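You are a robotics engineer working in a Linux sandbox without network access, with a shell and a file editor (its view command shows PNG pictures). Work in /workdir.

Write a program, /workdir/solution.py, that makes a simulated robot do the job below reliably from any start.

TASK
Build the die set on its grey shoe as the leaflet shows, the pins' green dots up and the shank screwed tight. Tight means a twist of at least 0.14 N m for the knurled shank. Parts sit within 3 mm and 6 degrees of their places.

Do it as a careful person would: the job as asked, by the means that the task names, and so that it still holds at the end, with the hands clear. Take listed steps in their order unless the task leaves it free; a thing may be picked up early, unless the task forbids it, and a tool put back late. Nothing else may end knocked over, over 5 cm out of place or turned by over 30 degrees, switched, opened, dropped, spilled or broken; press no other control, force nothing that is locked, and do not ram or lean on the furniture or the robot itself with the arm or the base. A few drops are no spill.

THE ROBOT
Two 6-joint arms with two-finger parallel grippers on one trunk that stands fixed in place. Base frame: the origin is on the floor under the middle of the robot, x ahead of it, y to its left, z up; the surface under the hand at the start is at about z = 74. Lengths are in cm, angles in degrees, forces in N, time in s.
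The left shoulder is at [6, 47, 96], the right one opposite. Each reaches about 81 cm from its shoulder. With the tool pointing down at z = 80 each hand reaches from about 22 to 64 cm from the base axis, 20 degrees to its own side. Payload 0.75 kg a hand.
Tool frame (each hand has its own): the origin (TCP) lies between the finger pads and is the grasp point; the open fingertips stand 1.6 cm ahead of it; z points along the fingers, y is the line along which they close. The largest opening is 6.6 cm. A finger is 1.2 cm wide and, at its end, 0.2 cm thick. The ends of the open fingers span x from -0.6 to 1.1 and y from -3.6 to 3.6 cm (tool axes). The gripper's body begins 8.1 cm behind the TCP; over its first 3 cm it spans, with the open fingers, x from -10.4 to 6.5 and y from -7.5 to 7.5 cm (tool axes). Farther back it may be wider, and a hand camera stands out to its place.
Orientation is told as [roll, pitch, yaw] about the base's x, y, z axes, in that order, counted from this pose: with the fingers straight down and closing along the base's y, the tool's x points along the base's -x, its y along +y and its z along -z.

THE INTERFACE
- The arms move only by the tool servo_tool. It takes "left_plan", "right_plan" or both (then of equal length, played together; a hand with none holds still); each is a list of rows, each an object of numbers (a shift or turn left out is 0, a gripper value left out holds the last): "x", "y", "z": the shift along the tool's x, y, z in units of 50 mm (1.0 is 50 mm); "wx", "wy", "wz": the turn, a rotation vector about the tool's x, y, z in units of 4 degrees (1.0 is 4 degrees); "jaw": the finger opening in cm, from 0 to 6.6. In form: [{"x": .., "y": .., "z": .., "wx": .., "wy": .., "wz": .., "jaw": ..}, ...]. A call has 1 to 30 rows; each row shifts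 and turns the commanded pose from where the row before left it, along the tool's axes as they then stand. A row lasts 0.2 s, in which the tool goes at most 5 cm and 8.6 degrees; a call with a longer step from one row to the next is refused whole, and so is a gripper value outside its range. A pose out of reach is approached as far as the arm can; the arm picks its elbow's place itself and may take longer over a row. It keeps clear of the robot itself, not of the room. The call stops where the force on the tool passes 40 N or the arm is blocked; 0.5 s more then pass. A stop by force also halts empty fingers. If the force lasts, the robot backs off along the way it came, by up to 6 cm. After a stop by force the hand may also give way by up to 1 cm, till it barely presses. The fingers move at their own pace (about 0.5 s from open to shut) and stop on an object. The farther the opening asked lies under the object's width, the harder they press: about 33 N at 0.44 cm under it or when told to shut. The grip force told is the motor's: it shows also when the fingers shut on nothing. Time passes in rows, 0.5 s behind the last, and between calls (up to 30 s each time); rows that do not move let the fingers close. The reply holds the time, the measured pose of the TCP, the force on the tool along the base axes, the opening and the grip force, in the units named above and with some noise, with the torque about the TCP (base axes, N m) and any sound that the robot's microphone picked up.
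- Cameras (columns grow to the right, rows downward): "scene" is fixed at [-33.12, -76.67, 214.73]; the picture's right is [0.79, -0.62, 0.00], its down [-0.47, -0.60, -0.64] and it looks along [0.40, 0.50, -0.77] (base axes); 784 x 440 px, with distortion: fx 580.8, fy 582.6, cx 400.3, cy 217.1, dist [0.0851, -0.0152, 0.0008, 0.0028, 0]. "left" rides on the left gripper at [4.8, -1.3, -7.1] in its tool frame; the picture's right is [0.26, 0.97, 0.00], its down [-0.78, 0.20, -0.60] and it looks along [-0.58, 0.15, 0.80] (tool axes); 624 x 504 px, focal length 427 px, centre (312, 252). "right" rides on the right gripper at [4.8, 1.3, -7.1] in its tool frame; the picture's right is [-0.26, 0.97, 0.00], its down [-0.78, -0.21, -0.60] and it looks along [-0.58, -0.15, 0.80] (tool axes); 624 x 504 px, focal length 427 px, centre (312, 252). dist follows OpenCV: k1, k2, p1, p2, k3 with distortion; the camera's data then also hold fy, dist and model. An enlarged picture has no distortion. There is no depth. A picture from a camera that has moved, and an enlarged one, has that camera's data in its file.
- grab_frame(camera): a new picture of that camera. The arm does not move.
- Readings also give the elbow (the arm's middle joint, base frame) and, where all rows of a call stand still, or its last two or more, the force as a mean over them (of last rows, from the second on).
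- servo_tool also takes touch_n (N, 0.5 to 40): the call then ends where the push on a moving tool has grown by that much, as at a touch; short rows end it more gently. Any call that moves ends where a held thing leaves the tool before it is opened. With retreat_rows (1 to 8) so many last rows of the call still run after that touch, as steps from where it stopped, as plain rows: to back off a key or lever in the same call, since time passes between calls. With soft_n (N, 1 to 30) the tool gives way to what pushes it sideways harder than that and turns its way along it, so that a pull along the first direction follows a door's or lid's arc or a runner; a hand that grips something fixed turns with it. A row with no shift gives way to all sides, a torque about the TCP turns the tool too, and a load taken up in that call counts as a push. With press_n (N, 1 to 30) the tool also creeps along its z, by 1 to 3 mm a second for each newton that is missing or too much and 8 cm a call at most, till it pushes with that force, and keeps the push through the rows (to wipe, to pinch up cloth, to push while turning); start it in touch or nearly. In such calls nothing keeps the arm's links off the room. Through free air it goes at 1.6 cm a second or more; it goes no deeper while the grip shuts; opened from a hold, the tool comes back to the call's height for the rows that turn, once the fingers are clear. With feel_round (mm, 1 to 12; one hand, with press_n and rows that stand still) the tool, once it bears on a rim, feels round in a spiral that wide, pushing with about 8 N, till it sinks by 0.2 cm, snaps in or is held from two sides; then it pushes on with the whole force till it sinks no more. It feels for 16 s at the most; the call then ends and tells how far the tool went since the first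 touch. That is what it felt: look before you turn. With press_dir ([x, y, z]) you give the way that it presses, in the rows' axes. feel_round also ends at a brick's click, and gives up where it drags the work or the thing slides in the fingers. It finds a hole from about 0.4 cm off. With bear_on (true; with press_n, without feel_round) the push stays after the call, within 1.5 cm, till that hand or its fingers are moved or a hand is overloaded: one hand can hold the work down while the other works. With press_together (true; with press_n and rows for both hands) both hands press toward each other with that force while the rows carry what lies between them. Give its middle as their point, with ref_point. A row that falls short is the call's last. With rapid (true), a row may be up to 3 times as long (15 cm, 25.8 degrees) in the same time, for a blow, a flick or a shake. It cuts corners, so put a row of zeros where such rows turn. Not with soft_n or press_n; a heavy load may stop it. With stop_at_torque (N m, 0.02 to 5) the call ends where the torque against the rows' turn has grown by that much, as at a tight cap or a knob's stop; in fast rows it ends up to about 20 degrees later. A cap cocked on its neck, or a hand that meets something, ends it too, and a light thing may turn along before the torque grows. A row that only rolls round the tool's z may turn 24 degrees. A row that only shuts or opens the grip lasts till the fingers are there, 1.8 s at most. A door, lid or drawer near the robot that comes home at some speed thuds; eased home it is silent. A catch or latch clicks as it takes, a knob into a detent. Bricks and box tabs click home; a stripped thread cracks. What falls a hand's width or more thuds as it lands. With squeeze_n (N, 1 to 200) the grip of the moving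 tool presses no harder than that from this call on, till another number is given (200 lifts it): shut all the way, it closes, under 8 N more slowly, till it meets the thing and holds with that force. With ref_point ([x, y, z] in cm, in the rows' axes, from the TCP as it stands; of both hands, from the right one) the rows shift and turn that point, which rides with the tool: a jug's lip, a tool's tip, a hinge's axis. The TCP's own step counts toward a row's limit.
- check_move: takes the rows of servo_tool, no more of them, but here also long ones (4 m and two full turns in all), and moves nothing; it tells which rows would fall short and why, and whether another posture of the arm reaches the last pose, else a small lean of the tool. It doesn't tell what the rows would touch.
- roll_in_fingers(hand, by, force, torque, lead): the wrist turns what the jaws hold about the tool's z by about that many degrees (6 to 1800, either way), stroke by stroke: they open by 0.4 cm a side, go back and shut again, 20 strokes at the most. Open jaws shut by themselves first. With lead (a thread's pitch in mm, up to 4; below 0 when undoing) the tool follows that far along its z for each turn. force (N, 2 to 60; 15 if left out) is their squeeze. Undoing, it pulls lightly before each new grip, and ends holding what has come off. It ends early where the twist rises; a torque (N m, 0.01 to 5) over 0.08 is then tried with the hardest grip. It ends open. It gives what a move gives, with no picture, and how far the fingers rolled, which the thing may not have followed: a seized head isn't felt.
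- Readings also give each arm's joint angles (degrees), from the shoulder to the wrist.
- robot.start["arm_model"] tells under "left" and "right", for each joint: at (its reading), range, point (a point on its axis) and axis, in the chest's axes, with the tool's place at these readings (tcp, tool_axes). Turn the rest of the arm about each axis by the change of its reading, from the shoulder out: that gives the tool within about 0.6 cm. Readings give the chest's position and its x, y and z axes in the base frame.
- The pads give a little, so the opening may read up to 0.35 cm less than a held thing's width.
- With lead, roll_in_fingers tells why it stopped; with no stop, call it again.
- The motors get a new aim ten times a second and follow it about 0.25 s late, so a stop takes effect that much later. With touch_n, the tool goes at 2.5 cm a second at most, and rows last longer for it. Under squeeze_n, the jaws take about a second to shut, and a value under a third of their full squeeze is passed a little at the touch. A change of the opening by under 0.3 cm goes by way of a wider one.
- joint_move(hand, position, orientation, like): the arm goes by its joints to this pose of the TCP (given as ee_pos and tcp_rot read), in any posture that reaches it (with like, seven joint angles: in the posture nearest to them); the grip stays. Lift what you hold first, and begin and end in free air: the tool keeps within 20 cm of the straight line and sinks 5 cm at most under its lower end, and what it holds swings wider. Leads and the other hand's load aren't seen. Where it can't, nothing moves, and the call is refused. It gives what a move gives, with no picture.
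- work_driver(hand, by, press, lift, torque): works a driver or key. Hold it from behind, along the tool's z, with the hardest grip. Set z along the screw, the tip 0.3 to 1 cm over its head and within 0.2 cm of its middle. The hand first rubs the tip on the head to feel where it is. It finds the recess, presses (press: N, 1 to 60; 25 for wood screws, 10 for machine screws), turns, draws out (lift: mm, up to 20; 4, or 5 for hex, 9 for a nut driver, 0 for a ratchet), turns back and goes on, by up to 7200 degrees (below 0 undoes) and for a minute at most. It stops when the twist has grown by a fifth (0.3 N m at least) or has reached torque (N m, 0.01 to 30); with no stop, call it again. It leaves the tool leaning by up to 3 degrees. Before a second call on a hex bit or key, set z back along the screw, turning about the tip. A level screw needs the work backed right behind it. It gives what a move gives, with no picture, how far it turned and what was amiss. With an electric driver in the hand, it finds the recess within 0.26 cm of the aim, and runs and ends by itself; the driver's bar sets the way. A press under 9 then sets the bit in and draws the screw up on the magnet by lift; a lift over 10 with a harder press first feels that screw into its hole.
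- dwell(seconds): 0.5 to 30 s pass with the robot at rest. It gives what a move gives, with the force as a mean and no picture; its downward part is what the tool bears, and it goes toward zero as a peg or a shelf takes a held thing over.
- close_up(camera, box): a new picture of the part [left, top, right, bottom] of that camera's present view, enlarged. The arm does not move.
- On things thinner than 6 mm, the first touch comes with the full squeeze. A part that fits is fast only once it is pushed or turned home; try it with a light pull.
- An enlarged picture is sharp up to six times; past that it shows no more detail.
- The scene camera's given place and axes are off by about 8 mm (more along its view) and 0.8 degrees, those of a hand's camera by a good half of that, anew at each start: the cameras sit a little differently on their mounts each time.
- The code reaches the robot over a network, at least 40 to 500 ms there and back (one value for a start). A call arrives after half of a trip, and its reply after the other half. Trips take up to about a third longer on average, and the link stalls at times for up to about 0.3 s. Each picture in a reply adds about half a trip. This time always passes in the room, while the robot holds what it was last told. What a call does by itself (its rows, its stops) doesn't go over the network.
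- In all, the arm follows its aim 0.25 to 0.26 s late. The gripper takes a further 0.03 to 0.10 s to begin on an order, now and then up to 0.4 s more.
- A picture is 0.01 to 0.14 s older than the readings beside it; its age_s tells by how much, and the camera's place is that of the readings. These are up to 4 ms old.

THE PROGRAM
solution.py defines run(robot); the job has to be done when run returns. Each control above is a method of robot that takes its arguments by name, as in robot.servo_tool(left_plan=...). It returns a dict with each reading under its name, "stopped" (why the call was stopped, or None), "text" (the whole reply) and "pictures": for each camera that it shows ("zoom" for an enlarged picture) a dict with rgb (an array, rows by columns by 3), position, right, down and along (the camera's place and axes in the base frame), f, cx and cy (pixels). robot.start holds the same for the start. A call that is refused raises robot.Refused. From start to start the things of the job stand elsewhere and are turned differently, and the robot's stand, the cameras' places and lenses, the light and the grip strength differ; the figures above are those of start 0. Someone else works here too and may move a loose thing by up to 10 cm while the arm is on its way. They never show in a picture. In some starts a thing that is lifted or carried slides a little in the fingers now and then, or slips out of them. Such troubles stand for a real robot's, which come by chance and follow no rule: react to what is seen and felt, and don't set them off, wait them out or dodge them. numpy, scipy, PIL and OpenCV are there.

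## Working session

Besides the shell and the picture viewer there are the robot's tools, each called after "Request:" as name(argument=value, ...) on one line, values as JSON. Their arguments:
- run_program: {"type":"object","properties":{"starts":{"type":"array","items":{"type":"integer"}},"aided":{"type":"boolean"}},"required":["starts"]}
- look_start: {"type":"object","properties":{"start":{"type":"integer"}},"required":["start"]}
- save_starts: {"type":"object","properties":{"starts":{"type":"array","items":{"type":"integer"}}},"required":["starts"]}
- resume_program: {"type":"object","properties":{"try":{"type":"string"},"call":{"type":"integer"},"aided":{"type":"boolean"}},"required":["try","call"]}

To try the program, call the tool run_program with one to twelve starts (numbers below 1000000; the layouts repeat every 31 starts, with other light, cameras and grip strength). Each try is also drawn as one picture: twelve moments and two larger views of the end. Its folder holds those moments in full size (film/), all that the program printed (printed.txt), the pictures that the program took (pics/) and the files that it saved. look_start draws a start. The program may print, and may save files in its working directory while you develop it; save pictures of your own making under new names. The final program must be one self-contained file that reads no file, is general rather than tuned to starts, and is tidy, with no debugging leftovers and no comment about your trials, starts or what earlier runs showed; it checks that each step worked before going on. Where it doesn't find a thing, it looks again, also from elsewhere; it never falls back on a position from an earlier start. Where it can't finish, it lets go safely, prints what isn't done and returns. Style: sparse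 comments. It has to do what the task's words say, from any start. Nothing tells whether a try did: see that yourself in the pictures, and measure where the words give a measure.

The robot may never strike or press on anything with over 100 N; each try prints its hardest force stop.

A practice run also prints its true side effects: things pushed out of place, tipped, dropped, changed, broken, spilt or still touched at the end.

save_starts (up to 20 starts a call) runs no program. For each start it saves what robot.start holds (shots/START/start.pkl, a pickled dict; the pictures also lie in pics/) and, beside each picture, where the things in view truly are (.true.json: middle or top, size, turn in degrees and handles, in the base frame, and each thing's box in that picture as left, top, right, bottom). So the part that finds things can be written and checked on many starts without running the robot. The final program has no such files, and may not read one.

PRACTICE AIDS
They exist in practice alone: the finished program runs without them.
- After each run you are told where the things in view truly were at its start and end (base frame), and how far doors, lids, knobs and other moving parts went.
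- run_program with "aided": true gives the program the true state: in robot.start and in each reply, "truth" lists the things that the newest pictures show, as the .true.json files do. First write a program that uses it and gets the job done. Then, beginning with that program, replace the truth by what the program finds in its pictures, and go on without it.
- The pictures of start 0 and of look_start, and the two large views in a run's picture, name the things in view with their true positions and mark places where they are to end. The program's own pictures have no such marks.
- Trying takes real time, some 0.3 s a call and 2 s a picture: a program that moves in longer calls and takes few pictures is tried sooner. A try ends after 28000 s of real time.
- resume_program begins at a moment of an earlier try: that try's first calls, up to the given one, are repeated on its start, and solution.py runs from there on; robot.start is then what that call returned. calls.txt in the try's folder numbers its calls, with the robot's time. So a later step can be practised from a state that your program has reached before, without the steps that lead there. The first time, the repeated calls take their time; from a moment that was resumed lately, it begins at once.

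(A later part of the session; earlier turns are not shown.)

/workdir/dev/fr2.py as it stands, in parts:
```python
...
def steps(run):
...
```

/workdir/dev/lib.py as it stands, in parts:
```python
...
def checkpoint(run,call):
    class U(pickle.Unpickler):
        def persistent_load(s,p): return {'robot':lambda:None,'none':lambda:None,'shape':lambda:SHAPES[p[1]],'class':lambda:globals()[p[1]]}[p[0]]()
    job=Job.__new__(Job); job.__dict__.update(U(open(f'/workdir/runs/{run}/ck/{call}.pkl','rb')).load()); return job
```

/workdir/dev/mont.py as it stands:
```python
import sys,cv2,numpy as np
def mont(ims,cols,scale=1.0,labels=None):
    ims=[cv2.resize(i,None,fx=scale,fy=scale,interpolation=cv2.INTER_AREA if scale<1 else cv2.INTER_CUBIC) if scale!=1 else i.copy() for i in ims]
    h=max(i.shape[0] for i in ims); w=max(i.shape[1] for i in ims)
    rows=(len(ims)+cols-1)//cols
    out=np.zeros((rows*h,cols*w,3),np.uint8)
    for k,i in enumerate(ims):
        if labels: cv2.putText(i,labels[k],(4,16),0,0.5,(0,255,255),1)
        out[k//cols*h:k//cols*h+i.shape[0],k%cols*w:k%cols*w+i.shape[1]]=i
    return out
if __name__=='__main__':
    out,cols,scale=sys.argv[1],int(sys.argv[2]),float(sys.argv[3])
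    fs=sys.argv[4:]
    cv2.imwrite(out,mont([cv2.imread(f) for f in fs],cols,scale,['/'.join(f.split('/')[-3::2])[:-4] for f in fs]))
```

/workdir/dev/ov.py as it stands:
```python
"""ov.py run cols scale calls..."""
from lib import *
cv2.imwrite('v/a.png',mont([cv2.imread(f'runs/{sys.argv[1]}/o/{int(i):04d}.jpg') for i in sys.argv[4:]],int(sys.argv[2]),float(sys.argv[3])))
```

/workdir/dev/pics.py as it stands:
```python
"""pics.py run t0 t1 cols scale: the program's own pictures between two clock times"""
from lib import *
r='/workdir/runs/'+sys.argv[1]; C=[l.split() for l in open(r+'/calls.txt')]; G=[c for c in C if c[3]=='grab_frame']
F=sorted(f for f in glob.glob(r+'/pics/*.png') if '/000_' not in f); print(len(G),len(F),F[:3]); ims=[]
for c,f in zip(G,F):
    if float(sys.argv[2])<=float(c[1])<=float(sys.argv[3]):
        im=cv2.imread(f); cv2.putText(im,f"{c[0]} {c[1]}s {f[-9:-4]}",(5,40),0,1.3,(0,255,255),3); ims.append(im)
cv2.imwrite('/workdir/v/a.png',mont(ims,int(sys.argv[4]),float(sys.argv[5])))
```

View /workdir/v/a.png

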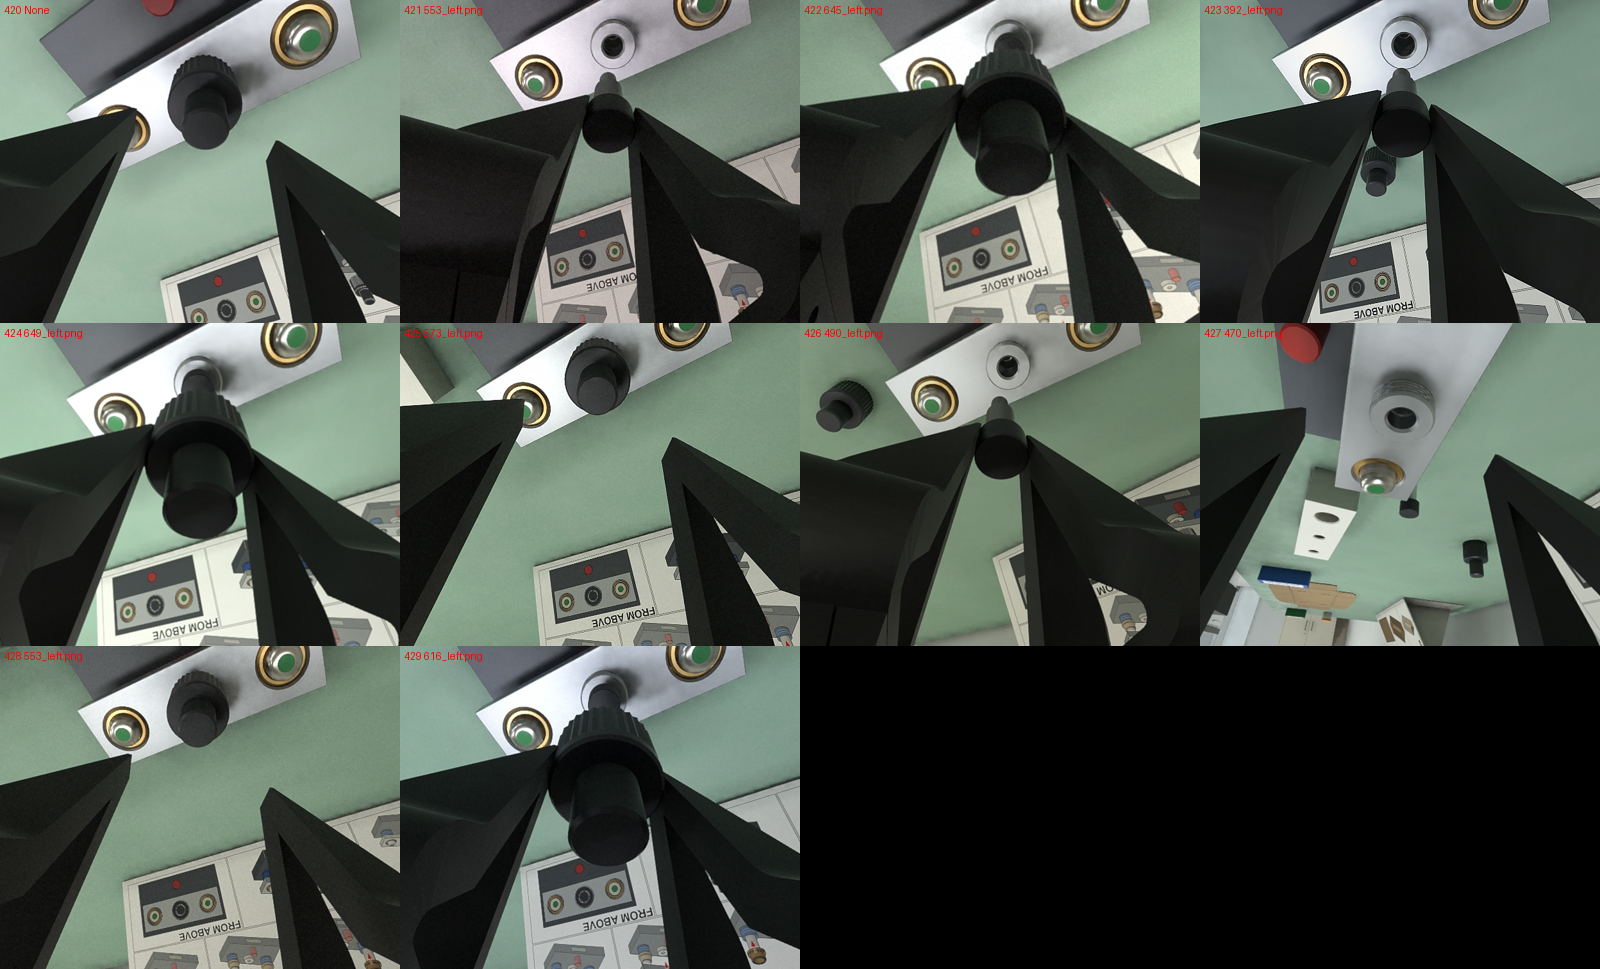

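```bash
cd /workdir; python3 dev/pics.py 040_start420 600 720 4 0.5; cp v/a.png v/b.png; python3 dev/pics.py 040_start424 200 480 8 0.33; cat runs/040_start424/printed.txt
```

```text
112 112 ['/workdir/runs/040_start420/pics/004_left.png', '/workdir/runs/040_start420/pics/006_left.png', '/workdir/runs/040_start420/pics/008_left.png']
163 163 ['/workdir/runs/040_start424/pics/004_left.png', '/workdir/runs/040_start424/pics/006_left.png', '/workdir/runs/040_start424/pics/008_left.png']
Setback: the post has slid in the fingers.
Setback: the pin has slipped out of the hand.
Setback: the fingers did not close on the pin.
Setback: the fingers did not close on the pin.
Setback: the fingers did not close on the pin.
The die set is built, and its shank is tightened with 0.25 N m.
```

View /workdir/v/b.png

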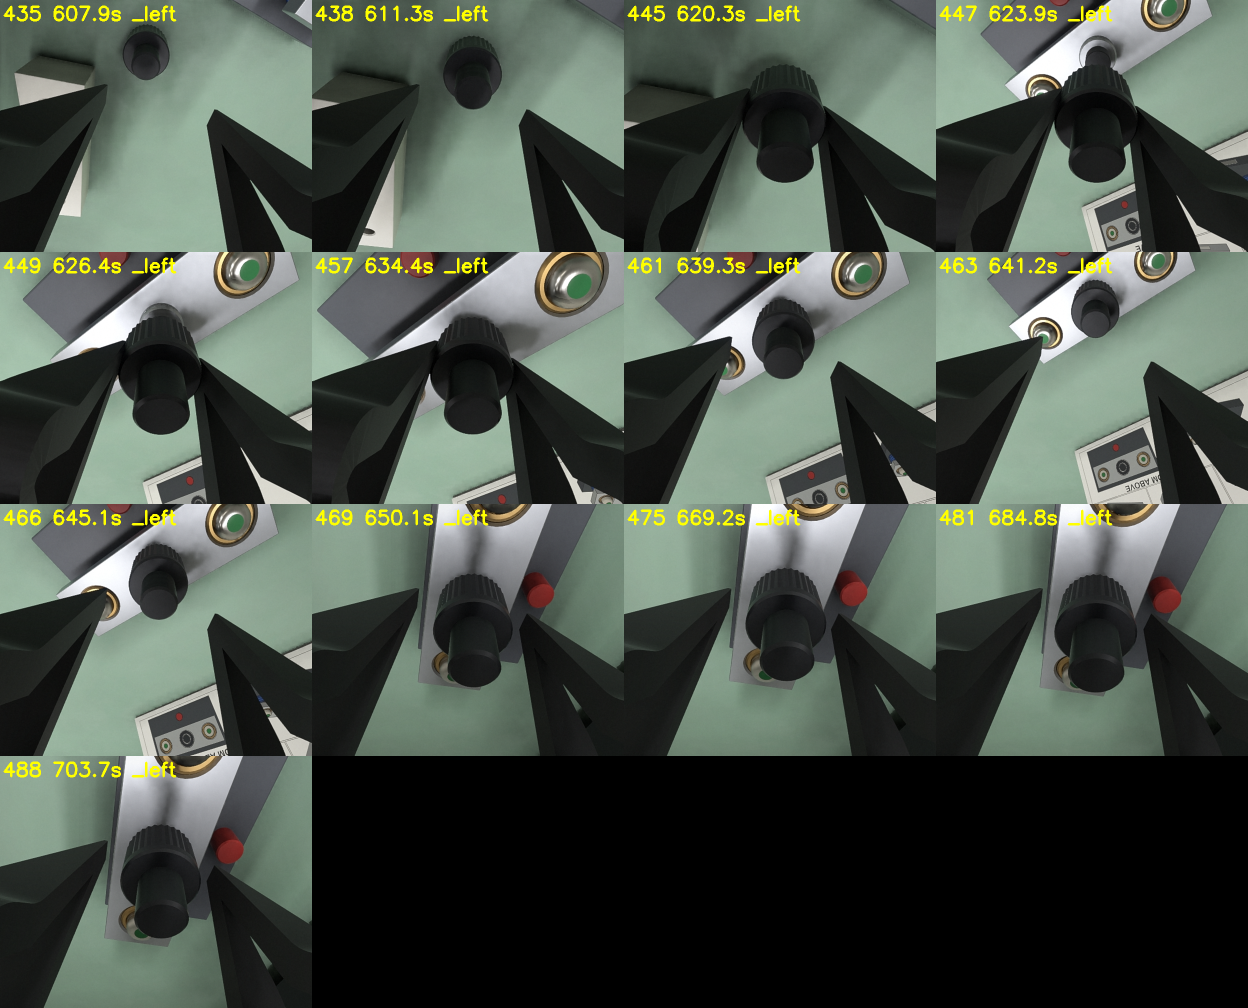

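View /workdir/v/a.png

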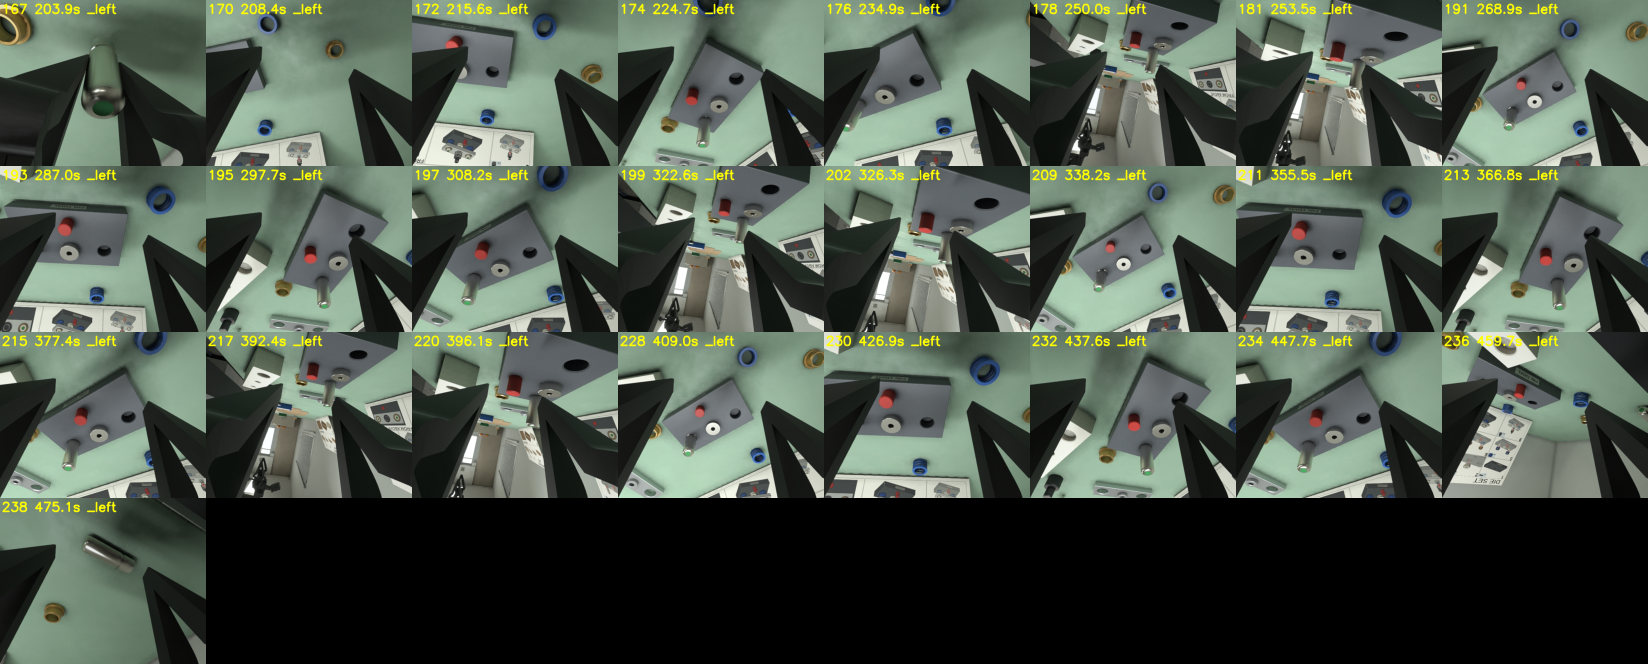

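```bash
cd /workdir; cat dev/s; cat dev/build.py; ls dev; cat dev/harness.py 2>/dev/null | head -150
```

```text
#!/bin/bash
# s NNN [all]: notable lines of a batch
for r in /workdir/runs/$1_*; do echo "## $(basename $r) $(tail -1 $r/dbg.txt | cut -c1-90)"; /workdir/dev/d $r | grep -E "TROUBLE|strained|STOPPED|SLID|home [1-9]|CRASH|DROP${2:+|$2}" | grep -v "torque grew" | sed -E 's/([0-9]\.[0-9]{2})[0-9]+/\1/g' | cut -c1-130 | head -${3:-14}; done
"""build.py [experiment]: src -> solution.py; with a name, adds the dev harness and dev/<name>.py; without, drops dbg lines"""
import glob,sys,re
src='\n\n\n'.join(open(f).read().strip('\n') for f in sorted(glob.glob('/workdir/src/*.py')))+'\n'
if len(sys.argv)>1:
    src+='\n\n'+open('/workdir/dev/harness.py').read()
    for n in sys.argv[1:]:
        if n!='dev': src+='\n\n'+open(f'/workdir/dev/{n}.py').read()
else:
    src=re.sub(r'(?m)^ *dbg\(.*\n','',src); assert 'dbg' not in src and 'tru(' not in src
open('/workdir/solution.py','w').write(src); compile(src,'s','exec'); print(len(src.splitlines()),'lines')
band.py
bench.py
bodyfit.py
build.py
d
ed.py
errm.py
exq.py
fing.py
fits.py
fr.py
fr2.py
fr3.py
fr4.py
harness.py
held.py
inq
inq0.pkl
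inq1.pkl
jl.py
k0.py
lib.py
meet.py
mkseq.py
mnt.py
mont.py
oc.py
ov.py
over.py
pics.py
plan_all.py
plan_drop.py
posefit.py
poses.pkl
r_inq.py
r_inq2.py
rd.py
reach.py
replay8.py
resume.txt
s
seqs.pkl
shapefit.py
shots.py
slides.py
standfit.py
standfit2.py
sv.py
t1.py
t2.py
t3.py
t_201.py
t_disc.py
t_ex.py
t_far.py
t_far2.py
t_front.py
t_gl.py
t_held.py
t_held2.py
t_ident.py
t_inq.py
t_slide.py
told.py
tx.py
x_201.py
x_drop.py
x_probe.py
x_restore.py
x_resume.py
x_screw.py
x_screw2.py
x_stand.py
x_step.py
x_survey.py
x_try.py
yaws.py
import pickle, time, os, traceback
np.set_printoptions(precision=2, suppress=True, linewidth=200)
KIND={'passed pin':'pin','die spring':'spring','guide bush':'bush','die button':'button','stop post':'post','top plate':'plate','round punch':'punch','knurled shank':'shank','punch holder':'holder','die shoe':'shoe'}
LOG=[]; _dbg=open('dbg.txt','w')
NOTE={}
def dbg(*a,**k):
    NOTE.update(k)
    if a: print(f'[{len(LOG)}]',*a,file=_dbg,flush=True)
def _pack(r):
    r=dict(r)
    if r.get('pictures'): r['pictures']={k:{**p,'rgb':cv2.imencode('.png',p['rgb'])[1]} for k,p in r['pictures'].items()}
    return r
class Rec:
    def __init__(s,robot): s._r=robot; s.start=robot.start; s.Refused=robot.Refused; s.truth=robot.start.get('truth')
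    def __getattr__(s,name):
        def f(**k):
            if len([1 for l in LOG if l[0]=='grab_frame'])>380: raise RuntimeError('too many pictures')
            r=getattr(s._r,name)(**k); LOG.append((name,k,_pack(r)))
            if r.get('pictures'): s.truth=r.get('truth')
            if r.get('stopped'): dbg('STOPPED',r['stopped'])
            return r
        return f
def draw(view,bodies,k=1.5):
    im=cv2.resize(np.clip(view.rgb,0,255).astype(np.uint8)[...,::-1],None,fx=k,fy=k,interpolation=cv2.INTER_CUBIC)
    im=(255*(im/255.)**.75).astype(np.uint8)
    for b in bodies:
        if view.depth(b.middle)<2: continue
        X,_=view.outline(b,bodies)
        for u in view.project(apply(b.T,X)): cv2.circle(im,tuple(int(x) for x in np.rint(((u+.5)*k-.5)*8)),7,(0,0,255),-1,cv2.LINE_AA,3)
    cv2.putText(im,str(len(LOG)),(5,28),0,1,(0,255,255),2)
    return im
_update=Map.update
def _u(s,view,*a,**k):
    t=time.time(); f=_update(s,view,*a,**k); os.makedirs('o',exist_ok=True)
    cv2.imwrite(f'o/{len(LOG):04d}.jpg',draw(view,s.bodies),[1,85])
    dbg('PIC',view.arm.side,f'{time.time()-t:.1f}s',' '.join(f"{b.kind}:{b.score:.2f}/{b.fit:.2f}" for b in f),'| absent',[(b.kind,round(b.score,2)) for b in NOTE['absent']])
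    VIEWS[len(LOG)]=(view.arm.side,view.T,view.mount,view.jaw,view.tint,[(b.kind,b.T) for b in s.bodies],s.leaflet.T)
    return f
Map.update=_u; VIEWS={}
try: main=run
except NameError: pass
def run(robot):
    try: main(Rec(robot))
    except Exception: dbg('CRASH',traceback.format_exc()); print('CRASH',traceback.format_exc()[-300:])
    finally: pickle.dump(dict(start=_pack(robot.start),log=LOG,views=VIEWS),open('log.pkl','wb'))
def tru(job,body):
    c=[t for t in job.robot.truth or [] if KIND.get(t['name'])==body.kind]
    if not c: return 'not in truth'
    t=min(c,key=lambda t:norm(np.array(t['centre'])-body.middle)); return t['centre'],t['foot_top_z'],t['tilt'],t['yaw']
class _P(pickle.Pickler):
    def persistent_id(s,o):
        if isinstance(o,Rec): return ('robot',0)
        if isinstance(o,View): return ('none',0)
        if isinstance(o,Shape): return ('shape',[k for k in SHAPES if SHAPES[k] is o][0])
        if isinstance(o,type) and globals().get(o.__name__) is o: return ('class',o.__name__)
def _ck(f):
    def g(job,*a,**k):
        os.makedirs('ck',exist_ok=True)
        with open(f'ck/{len(LOG)}.pkl','wb') as h: _P(h).dump(job.__dict__)
        return f(job,*a,**k)
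    return g
Job.empty_hands=_ck(Job.empty_hands); Job.tighten=_ck(Job.tighten)
```

```bash
cd /workdir; grep -n -i -E "leads|examine|hunt|drop|slip|accept|Setback|Trouble" runs/039_start332/dbg.txt | cut -c1-260 | head -60
```

```text
82:[161] DROP pin 1
83:[162] TROUBLE the pin has slipped out of the hand
85:[164]  leads [(np.float64(1.38), array([57.27, 23.81, 75.09])), (np.float64(0.57), array([47.1 , 16.33, 77.6 ])), (np.float64(0.54), array([47.23, 12.97, 79.96]))]
87:[166]  examine pin [57.24 23.89 75.07] 90.34412027493174 0.9582276344299316 ([57.1, 24.0, 75.1], [73.8, 76.4], 90, 48.0)
89:[168]  examine pin [57.43 23.93 74.99] 91.59310501846768 0.9897762295136544 ([57.1, 24.0, 75.1], [73.8, 76.4], 90, 48.0)
177:[308] DROP bush 8
178:[309] TROUBLE the bush has slipped out of the hand
180:[311]  leads [(np.float64(0.21), array([47.  ,  4.62, 79.56])), (np.float64(0.22), array([46.97, 15.89, 79.64])), (np.float64(0.61), array([44.25, 10.24, 78.03])), (np.float64(0.51), array([44.25, 10.24, 78.05])), (np.float64(0.39), array([44.  , 10.35, 79
182:[313]  examine bush [41.34 10.99 80.36] 107.12808680440395 0.38717407127577985 ([44.1, 10.5, 78.5], [75.9, 81.1], 49, -66.0)
184:[315]  examine bush [43.09 11.29 78.08] 101.3978107978353 0.3374650194572895 ([44.1, 10.5, 78.5], [75.9, 81.1], 49, -66.0)
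186:[317]  leads [(np.float64(0.19), array([46.4 ,  4.79, 77.36])), (np.float64(0.11), array([46.62, 16.72, 78.1 ])), (np.float64(0.66), array([43.66,  8.99, 78.13])), (np.float64(0.37), array([43.45,  9.56, 78.04])), (np.float64(0.33), array([44.43, 11.09, 78
188:[319]  leads [(np.float64(0.18), array([47.01,  4.66, 79.57])), (np.float64(0.11), array([46.76, 16.52, 78.08])), (np.float64(0.57), array([42.54,  9.49, 78.13])), (np.float64(0.55), array([43.26, 10.35, 78.19]))]
190:[321]  leads [(np.float64(0.09), array([47.76,  4.61, 78.12])), (np.float64(0.13), array([48.11, 16.11, 78.1 ])), (np.float64(0.75), array([43.6 , 10.95, 78.06])), (np.float64(0.7), array([43.59, 10.97, 78.05])), (np.float64(0.44), array([44.1 , 10.96, 77.
208:[353]  leads [(np.float64(0.21), array([47.07, 15.89, 79.51])), (np.float64(0.58), array([44.48, 10.22, 77.33])), (np.float64(0.41), array([42.32, 10.73, 78.15])), (np.float64(0.33), array([43.78, 11.  , 78.53]))]
210:[355]  leads [(np.float64(0.19), array([47.06, 15.94, 79.59])), (np.float64(0.81), array([44.25, 10.36, 78.07])), (np.float64(0.5), array([44.33, 10.41, 78.  ])), (np.float64(0.43), array([42.57,  9.49, 78.03])), (np.float64(0.33), array([43.01, 10.57, 78.
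212:[357]  examine bush [41.46 10.98 80.35] 115.55075189666178 0.5350289586044051 ([44.1, 10.5, 78.5], [75.9, 81.1], 49, -66.0)
214:[359]  examine bush [43.73 10.99 77.35] 5.323062999749278 0.3835086773322021 ([44.1, 10.5, 78.5], [75.9, 81.1], 49, -66.0)
216:[361]  examine bush [43.73 10.99 77.35] 5.323062999749278 0.34229993194130137 ([44.1, 10.5, 78.5], [75.9, 81.1], 49, -66.0)
218:[363]  leads [(np.float64(0.18), array([46.97, 15.88, 79.53])), (np.float64(0.53), array([44.53, 10.31, 77.37])), (np.float64(0.53), array([43.28, 10.39, 78.11])), (np.float64(0.45), array([43.21, 10.37, 78.17]))]
220:[365]  leads [(np.float64(0.11), array([47.76, 16.4 , 78.09])), (np.float64(0.74), array([43.98, 10.8 , 77.42])), (np.float64(0.62), array([43.3 , 11.05, 78.13])), (np.float64(0.52), array([44.01, 11.24, 78.21])), (np.float64(0.3), array([44.85,  9.89, 79.
222:[367]  leads [(np.float64(0.4), array([43.64, 10.25, 77.4 ])), (np.float64(0.38), array([42.23, 10.09, 78.45]))]
224:[369]  leads []
226:[371]  leads [(np.float64(0.34), array([41.51, 11.24, 79.61]))]
228:[373]  leads [(np.float64(0.25), array([47.12, 17.22, 78.16])), (np.float64(0.25), array([43.95,  8.73, 78.09])), (np.float64(0.13), array([ 75.55, -13.62,  75.64]))]
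230:[376]  leads []
232:[379]  leads []
234:[382]  leads []
236:[384]  leads []
238:[387]  leads [(np.float64(0.28), array([47.15, 15.81, 79.61])), (np.float64(0.26), array([42.95, 10.95, 78.15]))]
240:[389]  leads []
242:[392]  leads []
244:[395]  leads []
246:[398]  leads []
248:[400]  leads []
250:[403]  leads []
252:[405]  leads []
254:[407]  leads [(np.float64(0.15), array([46.99, 15.88, 79.59])), (np.float64(0.74), array([43.46, 10.76, 77.99])), (np.float64(0.56), array([43.88, 11.09, 78.04])), (np.float64(0.48), array([44.09, 11.1 , 78.16])), (np.float64(0.3), array([43.54,  8.93, 78.
256:[409]  examine bush [41.55 10.74 80.39] 112.82374445866769 0.4310686437877944 ([44.1, 10.5, 78.5], [75.9, 81.1], 49, -66.0)
258:[411]  examine bush [44.06 10.57 77.35] 0.4412505019046572 0.3751029349065489 ([44.1, 10.5, 78.5], [75.9, 81.1], 49, -66.0)
260:[413]  examine bush [44.06 10.57 77.35] 0.4412505019046572 0.33501047045329696 ([44.1, 10.5, 78.5], [75.9, 81.1], 49, -66.0)
262:[415]  leads [(np.float64(0.08), array([51.38, 16.18, 75.62])), (np.float64(0.36), array([42.12, 10.48, 79.62])), (np.float64(0.45), array([42.87, 10.42, 78.07]))]
264:[417]  leads [(np.float64(0.86), array([44.18, 10.18, 78.11])), (np.float64(0.71), array([43.87, 11.02, 80.48])), (np.float64(0.57), array([42.73, 11.13, 78.09])), (np.float64(0.29), array([45.55,  9.25, 79.25]))]
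266:[419]  examine bush [44.79 10.32 78.22] 104.18176954451033 0.31357794410147494 ([44.1, 10.5, 78.5], [75.9, 81.1], 49, -66.0)
268:[421]  examine bush [44.12 10.34 77.56] 2.387154542173333 0.40308580150971457 ([44.1, 10.5, 78.5], [75.9, 81.1], 49, -66.0)
270:[423]  examine bush [44.12 10.34 77.56] 2.387154542173333 0.4120666327033904 ([44.1, 10.5, 78.5], [75.9, 81.1], 49, -66.0)
272:[425]  leads [(np.float64(0.11), array([47.51, 16.46, 78.  ])), (np.float64(0.52), array([44.27, 10.51, 77.4 ])), (np.float64(0.25), array([44.36,  9.28, 78.12]))]
274:[427]  leads []
276:[429]  leads [(np.float64(0.77), array([44.08,  9.97, 78.01])), (np.float64(0.31), array([ 74.83, -16.16,  75.68])), (np.float64(0.44), array([44.48, 10.34, 78.55]))]
278:[433]  examine bush [ 76.12 -14.94  75.68] 102.30340666178866 0.0023814133075709676 ([46.8, 4.9, 79.7], [78.7, 80.7], 0, -81.0)
280:[437]  leads []
282:[439]  leads [(np.float64(0.3), array([ 75.76, -16.12,  75.64]))]
284:[442]  leads []
286:[445]  leads [(np.float64(0.08), array([50.29,  9.54, 74.82])), (np.float64(0.31), array([43.35, 11.24, 78.17]))]
288:[448]  leads []
290:[450]  leads []
292:[453]  leads [(np.float64(0.08), array([52.58,  8.83, 74.95]))]
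294:[455]  leads []
296:[458]  leads []
298:[461]  leads []
300:[464]  leads []
```

```bash
cd /workdir; python3 dev/ov.py 039_start332 3 0.55 313 315 357 359 361 417; python3 dev/build.py dev; cat dev/inq dev/t_inq.py dev/r_inq.py dev/mkseq.py dev/x_drop.py
```

```text
2061 lines
#!/bin/bash
cd /workdir; export OMP_NUM_THREADS=1 OPENBLAS_NUM_THREADS=1; python3 dev/t_inq.py 0 & python3 dev/t_inq.py 1; wait; python3 dev/r_inq.py
"""t_inq.py part(0|1): runs Inquiry on the logged sequences -> dev/inq{part}.pkl"""
from bench import *
out=[]
for k,s in enumerate(seqs()):
    if k%2!=int(sys.argv[1]): continue
    at=np.array(s['true']) if s['real'] else s['at']; q=None; res=[]; t0=time.time()
    for r in s['views'][:3]:
        v,w=open_view(r); w.bodies=[b for b in w.bodies if not(b.kind==s['kind'] and norm(b.middle-at)<3)]
        seats=[h.T@pose([x,0,4-SPIGOT[s['kind']]]) for h in w.bodies if h.kind=='holder' for x in (-6,6) if s['kind'] in SPIGOT]
        seats+=[h.T@pose(p) for h in w.bodies if h.kind=='shoe' for kk,p,_ in STEPS if kk==s['kind']]
        q=q or Inquiry(w,s['kind'],seats); q.world=w
        b=q.add(v,v.project(at),nearby=not res or res[-1][1]<.6); res.append((b.T,b.credit,[merit(x) for x in q.rivals[:2]]))
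    im=draw(v,[b],1,w.bodies); r=int((1.5+b.shape.span)*v.f/v.depth(at))
    im=cv2.resize(cv2.getRectSubPix(im,(2*r,2*r),tuple(map(float,v.project(b.middle)))),(180,180),interpolation=cv2.INTER_AREA)
    cv2.putText(im,f"{s['name']} {b.credit:.2f}",(2,12),0,.42,(0,255,255),1)
    out.append(({**s,'views':None},res,im,time.time()-t0))
pickle.dump(out,open(f'/workdir/dev/inq{sys.argv[1]}.pkl','wb'))
from lib import *
A=sum((pickle.load(open(f'/workdir/dev/inq{i}.pkl','rb')) for i in (0,1)),[]); R=collections.defaultdict(list); ims=[]
for s,res,im,t in A:
    b=Body(s['kind'],res[-1][0]); lean=lean_of(b.T)/DEG
    ok=s['true'] and norm(b.middle-s['true'])<1.3 and (abs(lean-s['tilt'])<12 or s['kind']=='spring' and abs(180-lean-s['tilt'])<12)
    key='ok' if ok else 'WRONG' if s['real'] else 'phantom'
    R[s['kind'],key].append((res[-1][1],f"{res[-1][1]:.2f}"+'L'*bool(b.glints)+(f"[{s['name']} e{norm(b.middle-s['true']):.1f} {lean:.0f}/{s['tilt']:.0f}]" if key=='WRONG' else '')))
    if key=='WRONG' or key=='phantom' and res[-1][1]>.5 or key=='ok' and res[-1][1]<.7: cv2.putText(im,key+' '+s['kind'],(2,172),0,.45,(0,255,255),1); ims.append(im)
for k in sorted(R): print(*k,' '.join(x for _,x in sorted(R[k])[-14:]))
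print('time',max(a[3] for a in A)); cv2.imwrite('/workdir/v/a.png',mont(ims[:30],10,1))
"""collects examine sequences into dev/seqs.pkl"""
from lib import *
import re
out=[]
def rec(D,i): return (i,D['views'][i],D['log'][i-1][2]['pictures'][D['views'][i][0]])
for run in sorted(glob.glob('/workdir/runs/0[23]*')):
    if not os.path.exists(run+'/dbg.txt') or int(run.split('/')[-1][:3])<21: continue
    L=open(run+'/dbg.txt').read()
    if 'examine' not in L and 'SHOT' not in L: continue
    try: D=pickle.load(open(run+'/log.pkl','rb'))
    except Exception: continue
    cur=None; mine=[]
    for l in L.splitlines():
        m=re.match(r'\[(\d+)\] SHOT (\w+) (\[.*\]) (\S+) (\S+)',l)
        if m:
            i,c=int(m[1]),eval(m[3])
            if cur is None or cur['true']!=c: cur=dict(run=run[-12:],kind=m[2],true=c,tilt=float(m[4]),at=np.array(c),views=[]); mine.append(cur)
            if i in D['views'] and not any(v[0]==i for v in cur['views']): cur['views'].append(rec(D,i))
            continue
        m=re.search(r'\[(\d+)\]  examine (\w+) \[(.*?)\] (\S+) (\S+) (?:\(\[(.*?)\], \[.*?\], (\S+),)?',l)
        if m and int(m[1]) in D['views']:
            i,p=int(m[1]),np.array(m[3].split(),float)
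            if cur is None or cur['kind']!=m[2] or i-cur['views'][-1][0]>3 or norm(p-cur['at'])>5:
                cur=dict(run=run[-12:],kind=m[2],true=m[6] and eval('['+m[6]+']'),tilt=m[7] and float(m[7]),at=p,views=[]); mine.append(cur)
            cur['views'].append(rec(D,i))
    for s in mine:
        if len(s['views'])>1 and sum(o['run']==s['run'] and o['kind']==s['kind'] and norm(o['at']-s['at'])<3 for o in out)<1: out.append(s)
D=pickle.load(open('/workdir/runs/034_start201/log.pkl','rb'))
for ii in ((72,246,215),(36,55,70),(215,268,246)): out.append(dict(run='034_start201',kind='button',true=[32.8,-10,75.4],tilt=90,at=np.array([32.8,-10,75.4]),views=[rec(D,i) for i in ii]))
pickle.dump(out,open('/workdir/dev/seqs.pkl','wb'))
print(collections.Counter((s['kind'],bool(s['true']) and bool(norm(s['at']-s['true'])<3.5)) for s in out))
_call=Arm.call; _D={'rng':None,'n':collections.Counter()}
P_DROP=dict(button=.3,post=.4,pin=.3,spring=.15,bush=.2,plate=.25,punch=.35,shank=.5)
def _c(arm,name,**k):
    rng=_D['rng']=_D['rng'] or np.random.default_rng(int(abs(arm.robot.start['left_ee_pos'][0])*1000+abs(arm.robot.start['pictures']['left']['position'][1])*977))
    rows=k.get(arm.side+'_plan',[])
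    if arm.held and len(rows)>=9 and sum(abs(r.get('x',0))+abs(r.get('y',0)) for r in rows)>2 and not _D['n'][arm.held.kind] and rng.random()<P_DROP[arm.held.kind]:
        _D['n'][arm.held.kind]+=1; j=int(rng.integers(1,len(rows)-2)); rows=[dict(r) for r in rows[:j+2]]+[{'x':0.}]*2+[{'jaw':0.}]*4
        rows[j]['jaw']=min(6.6,arm.jaw+.6); dbg('DROP',arm.held.kind,j)
        r=_call(arm,name,**{arm.side+'_plan':rows[:30]}); r['stopped']='drop'; return r
    return _call(arm,name,**k)
Arm.call=_c
```

View /workdir/v/a.png

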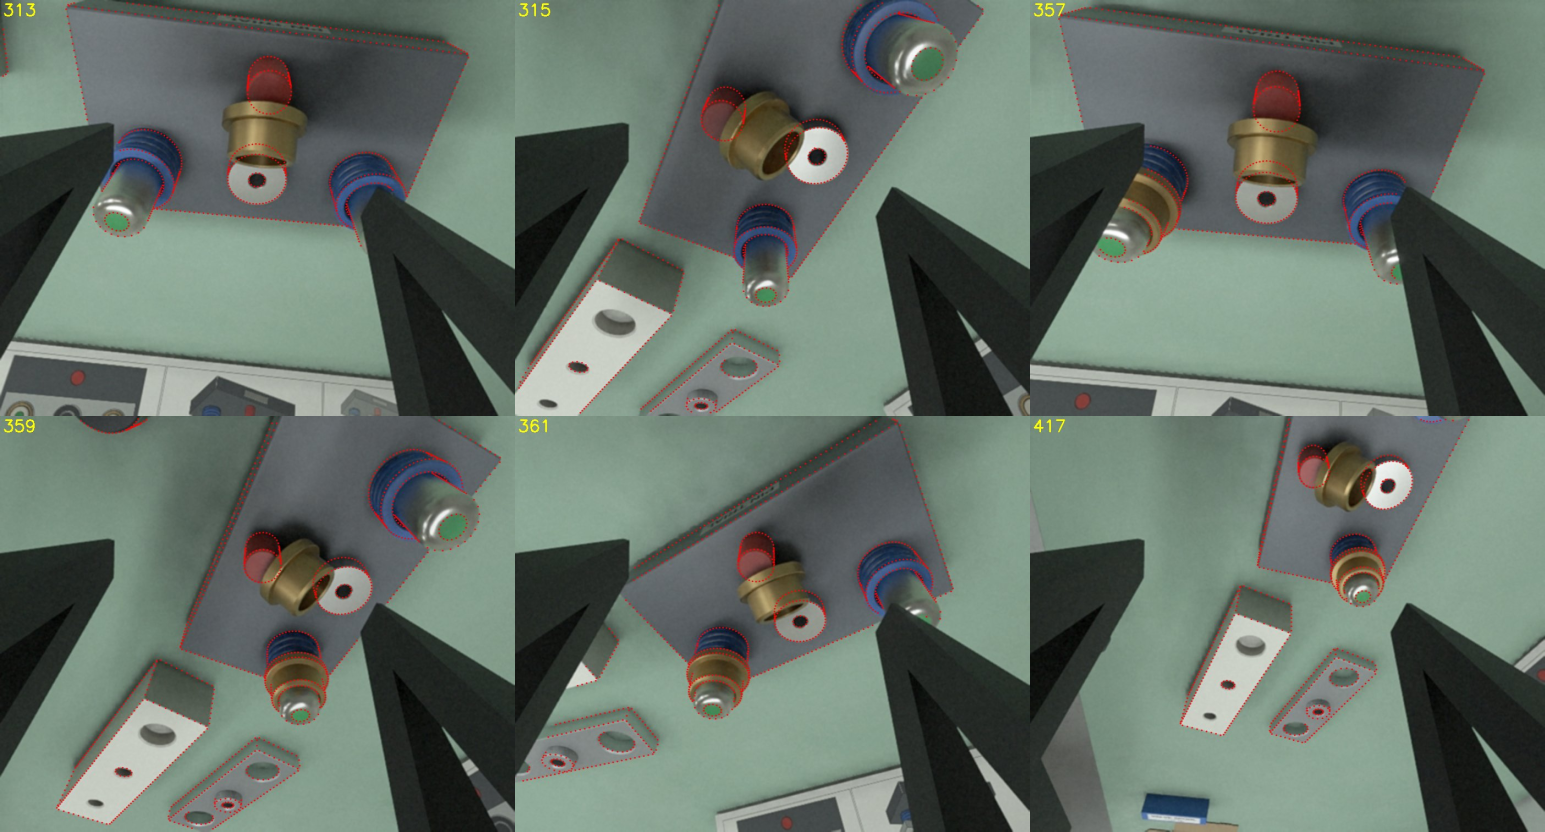

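Request:
run_program(starts=[424], aided=true)

```text
start 424: the program ran to its end; ended at 848 s after 575 calls; force stops 0; side effects: none; picture: runs/041_start424/film.png
truly, at the start (base frame, cm): passed pin middle [47.1, 34.6, 77.6], turned -79.0 degrees; die spring middle [33.3, 23.4, 75.1], turned -68.0 degrees; guide bush middle [36.2, -2.1, 75.0], turned -32.0 degrees; passed pin middle [39.5, 44.2, 77.6], turned -61.0 degrees; die spring middle [55.8, 15.4, 75.1], turned -47.0 degrees; guide bush middle [40.5, 35.3, 75.0], turned 14.0 degrees; die button middle [28.3, 3.6, 78.1], turned -112.0 degrees; stop post middle [23.9, -7.6, 78.6], turned -112.0 degrees; top plate middle [45.1, -16.0, 75.1], turned 8.0 degrees; round punch middle [30.0, -26.4, 76.4], turned -124.0 degrees; knurled shank middle [26.9, -17.4, 76.4], turned 42.0 degrees; punch holder middle [26.1, -2.0, 76.0], turned -112.0 degrees; die shoe middle [40.1, 10.5, 75.2], turned -90.0 degrees; leaflet middle [70.5, 7.1, 87.3], turned -91.0 degrees
truly, at the end (base frame, cm): passed pin middle [41.7, 4.9, 78.1], turned -109.0 degrees; die spring middle [41.9, 16.1, 77.6], turned -156.0 degrees; guide bush middle [41.7, 4.9, 79.7], turned -24.0 degrees; passed pin middle [41.9, 16.1, 78.1], turned -102.0 degrees; die spring middle [41.8, 4.9, 77.6], turned -58.0 degrees; guide bush middle [41.9, 16.1, 79.7], turned 0.0 degrees; die button middle [41.8, 10.5, 76.6], turned -87.0 degrees; stop post middle [37.0, 10.5, 77.1], turned -88.0 degrees; top plate middle [41.8, 10.6, 80.4], turned 89.0 degrees; knurled shank middle [41.8, 10.6, 83.2], turned -173.0 degrees; spool carton middle [30.6, -50.5, 75.6], turned -87.0 degrees; card box left inner wall middle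 [36.6, -62.6, 74.1], turned to 0.0 degrees (shut 90.0, open 0.0); card box left wall top middle [36.6, -66.0, 74.1], turned to 0.0 degrees (shut 90.0, open 0.0); card box left front ear middle [26.9, -70.0, 74.1], turned to 0.0 degrees (shut 90.0, open 0.0); card box left outer wall middle [36.6, -69.5, 74.1], turned to 0.0 degrees (shut 90.0, open 0.0)
truly, parts that move: card box left inner wall turns from 90 (shut) to 0 (open) degrees: 0 at the start, 0 to 0 on the way, 0 at the end; card box left wall top turns from 90 (shut) to 0 (open) degrees: 0 at the start, 0 to 0 on the way, 0 at the end; card box left front ear turns from 90 (shut) to 0 (open) degrees: 0 at the start, 0 to 0 on the way, 0 at the end; card box left outer wall turns from 90 (shut) to 0 (open) degrees: 0 at the start, 0 to 0 on the way, 0 at the end
Setback: the spring has slipped out of the hand.
Setback: the shank has slipped out of the hand.
The die set is built, and its shank is tightened with 0.27 N m.
```

```bash
cd /workdir; cat dev/x_resume.py dev/lib.py dev/bench.py; ls runs/041_start424/ck; cat runs/040_start424/pics/171_left.json; ls runs/040_start424/pics | sed -n 60,130p | grep png | tr '\n' ' '; grep -n "def examine" -A22 src/g_job.py
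```

```text
def _init(job,robot):
    class U(pickle.Unpickler):
        def persistent_load(s,p): return {'robot':lambda:robot,'none':lambda:None,'shape':lambda:SHAPES[p[1]],'class':lambda:globals()[p[1]]}[p[0]]()
    run,call=open('/workdir/dev/resume.txt').read().split()
    job.__dict__.update(U(open(f'/workdir/runs/{run}/ck/{call}.pkl','rb')).load()); LOG.extend([('skip',{},{})]*int(call))
Job.__init__=_init; Job.survey=lambda job:None
Arm.stops=0
import glob,pickle,sys,os,json,time
sys.path.insert(0,'/workdir/dev')
for _f in sorted(glob.glob('/workdir/src/*.py')): exec(compile(open(_f).read(),_f,'exec'))
from mont import mont
np.set_printoptions(precision=3,suppress=True,linewidth=170)
KIND={'passed pin':'pin','die spring':'spring','guide bush':'bush','die button':'button','stop post':'post','top plate':'plate','round punch':'punch','knurled shank':'shank','punch holder':'holder','die shoe':'shoe'}
def true_things(s):
    out=[]
    for ss in (s%31,s%31+31):
      for c in ('scene','left','right'):
        try: T=json.load(open(f'/workdir/shots/{ss}/pics/000_{c}.true.json'))['things']
        except: continue
        for t in T:
            if not any(o['name']==t['name'] and norm(np.array(o['centre'])-t['centre'])<1 for o in out): out.append(t)
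    return out
def true_bodies(s):
    return [Body(KIND[t['name']],pose([*t['centre'][:2],t['foot_top_z'][0]],rot_z(t['yaw']*DEG))) for t in true_things(s) if t['name'] in KIND]
def nominal_mount(h):
    s=1 if h=='left' else -1
    u,_,v=np.linalg.svd(np.array([[.2559*s,.9667,0],[-.7758,.2054*s,-.5966],[-.5767,.1527*s,.8026]]).T)
    return pose([4.81,-1.26*s,-7.09],u@v)
def draw(view,bodies,k=2,others=None,img=None):
    im=cv2.resize(np.clip(view.rgb if img is None else img,0,255).astype(np.uint8)[...,::-1],None,fx=k,fy=k,interpolation=cv2.INTER_CUBIC)
    im=(255*(im/255.)**.75).astype(np.uint8)
    for b in bodies:
        X,_=view.outline(b,bodies if others is None else others)
        for u in view.project(apply(b.T,X)): cv2.circle(im,tuple(int(x) for x in np.rint(((u+.5)*k-.5)*8)),5,(0,0,255),-1,cv2.LINE_AA,3)
    return im
def unpack(r):
    if r.get('pictures'): r={**r,'pictures':{k:{**p,'rgb':cv2.imdecode(p['rgb'],1)} for k,p in r['pictures'].items()}}
    return r
def load(run):
    D=pickle.load(open(f'/workdir/runs/{run}/log.pkl','rb')); return unpack(D['start']),D['log']
class Fake:
    def __init__(s,start): s.start=start
NOTE={}
def dbg(*a,**k):
    NOTE.update(k)
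    if a: print(*a)

def checkpoint(run,call):
    class U(pickle.Unpickler):
        def persistent_load(s,p): return {'robot':lambda:None,'none':lambda:None,'shape':lambda:SHAPES[p[1]],'class':lambda:globals()[p[1]]}[p[0]]()
    job=Job.__new__(Job); job.__dict__.update(U(open(f'/workdir/runs/{run}/ck/{call}.pkl','rb')).load()); return job
from lib import *
class W: pass
def seqs():
    for s in pickle.load(open('/workdir/dev/seqs.pkl','rb')):
        if s['kind'] not in os.environ.get('K',s['kind']): continue
        s['real']=bool(s['true']) and bool(norm(s['at']-s['true'])<3.5+3*(s['kind']=='plate')); s['name']=f"{s['run'][:3]}/{s['run'][-3:]}/{s['views'][0][0]}"
        yield s
def open_view(r):
    i,(side,T,mount,jaw,tint,bodies,leaf),p=r
    v=View({**p,'rgb':cv2.imdecode(p['rgb'],1)},mount,jaw,tint); v.T=T; v.n=i
    w=W(); w.bodies=[Body(*b) for b in bodies]; w.front=20; w.leaflet=Leaflet(); w.leaflet.T=leaf
    return v,w
119.pkl
143.pkl
175.pkl
186.pkl
22.pkl
223.pkl
262.pkl
289.pkl
312.pkl
353.pkl
377.pkl
405.pkl
417.pkl
448.pkl
494.pkl
54.pkl
574.pkl
84.pkl
118_left.png 120_left.png 124_left.png 144_left.png 148_left.png 150_left.png 154_left.png 162_left.png 164_left.png 166_left.png 179_left.png 184_left.png 186_left.png 188_left.png 195_left.png 198_left.png 201_left.png 203_left.png 206_left.png 209_left.png 212_left.png 223_left.png 226_left.png 228_left.png 231_left.png 233_left.png 237_left.png 244_left.png 247_left.png 249_left.png 252_left.png 254_left.png 257_left.png 266_left.png 269_left.png 271_left.png 99:    def examine(self, kind, at):
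100-        """Looks closely from several sides at what may be the part. Gives it, or None if it is not there."""
101-        inquiry, body = Inquiry(self.world, kind, self.seats(kind)), Body(kind, pose(at))
102-        for turn in (35, -35, 0, 70, -70, 15, -15):
103-            if self.look_at(at, 14 + 1.2 * body.shape.span, 25, turn, enough=1) is None:
104-                continue
105-            body = inquiry.add(self.view, self.view.project(at), nearby=body.credit < 0.6)
106-            dbg(' examine', kind, body.middle, lean_of(body.T) / DEG, body.credit, tru(self, body))
107-            looks, at = len(inquiry.pictures), body.middle if body.credit > 0.45 else at
108-            if body.credit < 0.18 * looks or body.credit > 0.9 and looks > 1 or looks > 2:
109-                break
110-        return body if body.credit > 0.44 and len(inquiry.pictures) > 1 else None
111-
112-    def leads(self, kind):
113-        """Places at which the last picture may show the part, each after its promise, the best first."""
114-        world, view, seats, leads = self.world, self.view, self.seats(kind), []
115-        for body in [b for b in world.of(kind) if not b.checked]:
116-            leads.append((0.5 + quality(body), body.middle))
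117-            world.forget(body)
118-        pixels = [(view.project(Body(kind, T).middle), 0.05) for T in seats if view.shows(T[None, :3, 3])[0]]
119-        for uv, strength in pixels + strangers(unexplained(view, world), kind):
120-            if all(promise < 1.2 or norm(view.project(at) - uv) > 75 for promise, at in leads):
121-                body = Inquiry(world, kind, seats).add(view, uv)cat: runs/040_start424/pics/171_left.json: No such file or directory
```

```bash
cd /workdir; cat runs/040_start424/pics/201_left.json; echo; python3 - <<'E'
import sys; sys.path.insert(0,'dev')
from lib import *
for c in (119,143,175,186): j=checkpoint('041_start424',c); print(c,j.steps[0],[b.kind for b in j.world.built])
r='/workdir/runs/040_start424'; C=[l.split() for l in open(r+'/calls.txt')]; G=[c for c in C if c[3]=='grab_frame']
F=sorted(f for f in glob.glob(r+'/pics/*.png') if '/000_' not in f)
print([(c[0],f[-12:]) for c,f in zip(G,F) if 160<int(c[0])<245])
E
```

```text
{"position": [28.67, 18.34, 97.64], "right": [-0.2054, 0.9786, 0.0122], "down": [0.8012, 0.161, 0.5763], "along": [0.5619, 0.1282, -0.8172], "f": 427.2, "cx": 312.0, "cy": 252.0, "age_s": 0.014}
119 ('pin', (-5.6, 1.7, 0.5), (2.0,)) ['button', 'post', 'pin']
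143 ('spring', (5.6, 1.7, 2.5), (5.2,)) ['button', 'post', 'pin', 'pin']
175 ('spring', (-5.6, 1.7, 2.5), (5.2,)) ['button', 'post', 'pin', 'pin', 'spring']
186 ('spring', (-5.6, 1.7, 2.5), (5.2,)) ['button', 'post', 'pin', 'pin', 'spring']
[('161', '188_left.png'), ('167', '195_left.png'), ('170', '198_left.png'), ('172', '201_left.png'), ('174', '203_left.png'), ('176', '206_left.png'), ('178', '209_left.png'), ('181', '212_left.png'), ('191', '223_left.png'), ('193', '226_left.png'), ('195', '228_left.png'), ('197', '231_left.png'), ('199', '233_left.png'), ('202', '237_left.png'), ('209', '244_left.png'), ('211', '247_left.png'), ('213', '249_left.png'), ('215', '252_left.png'), ('217', '254_left.png'), ('220', '257_left.png'), ('228', '266_left.png'), ('230', '269_left.png'), ('232', '271_left.png'), ('234', '273_left.png'), ('236', '276_left.png'), ('238', '278_left.png'), ('240', '280_left.png'), ('242', '283_left.png'), ('244', '285_left.png')]
```

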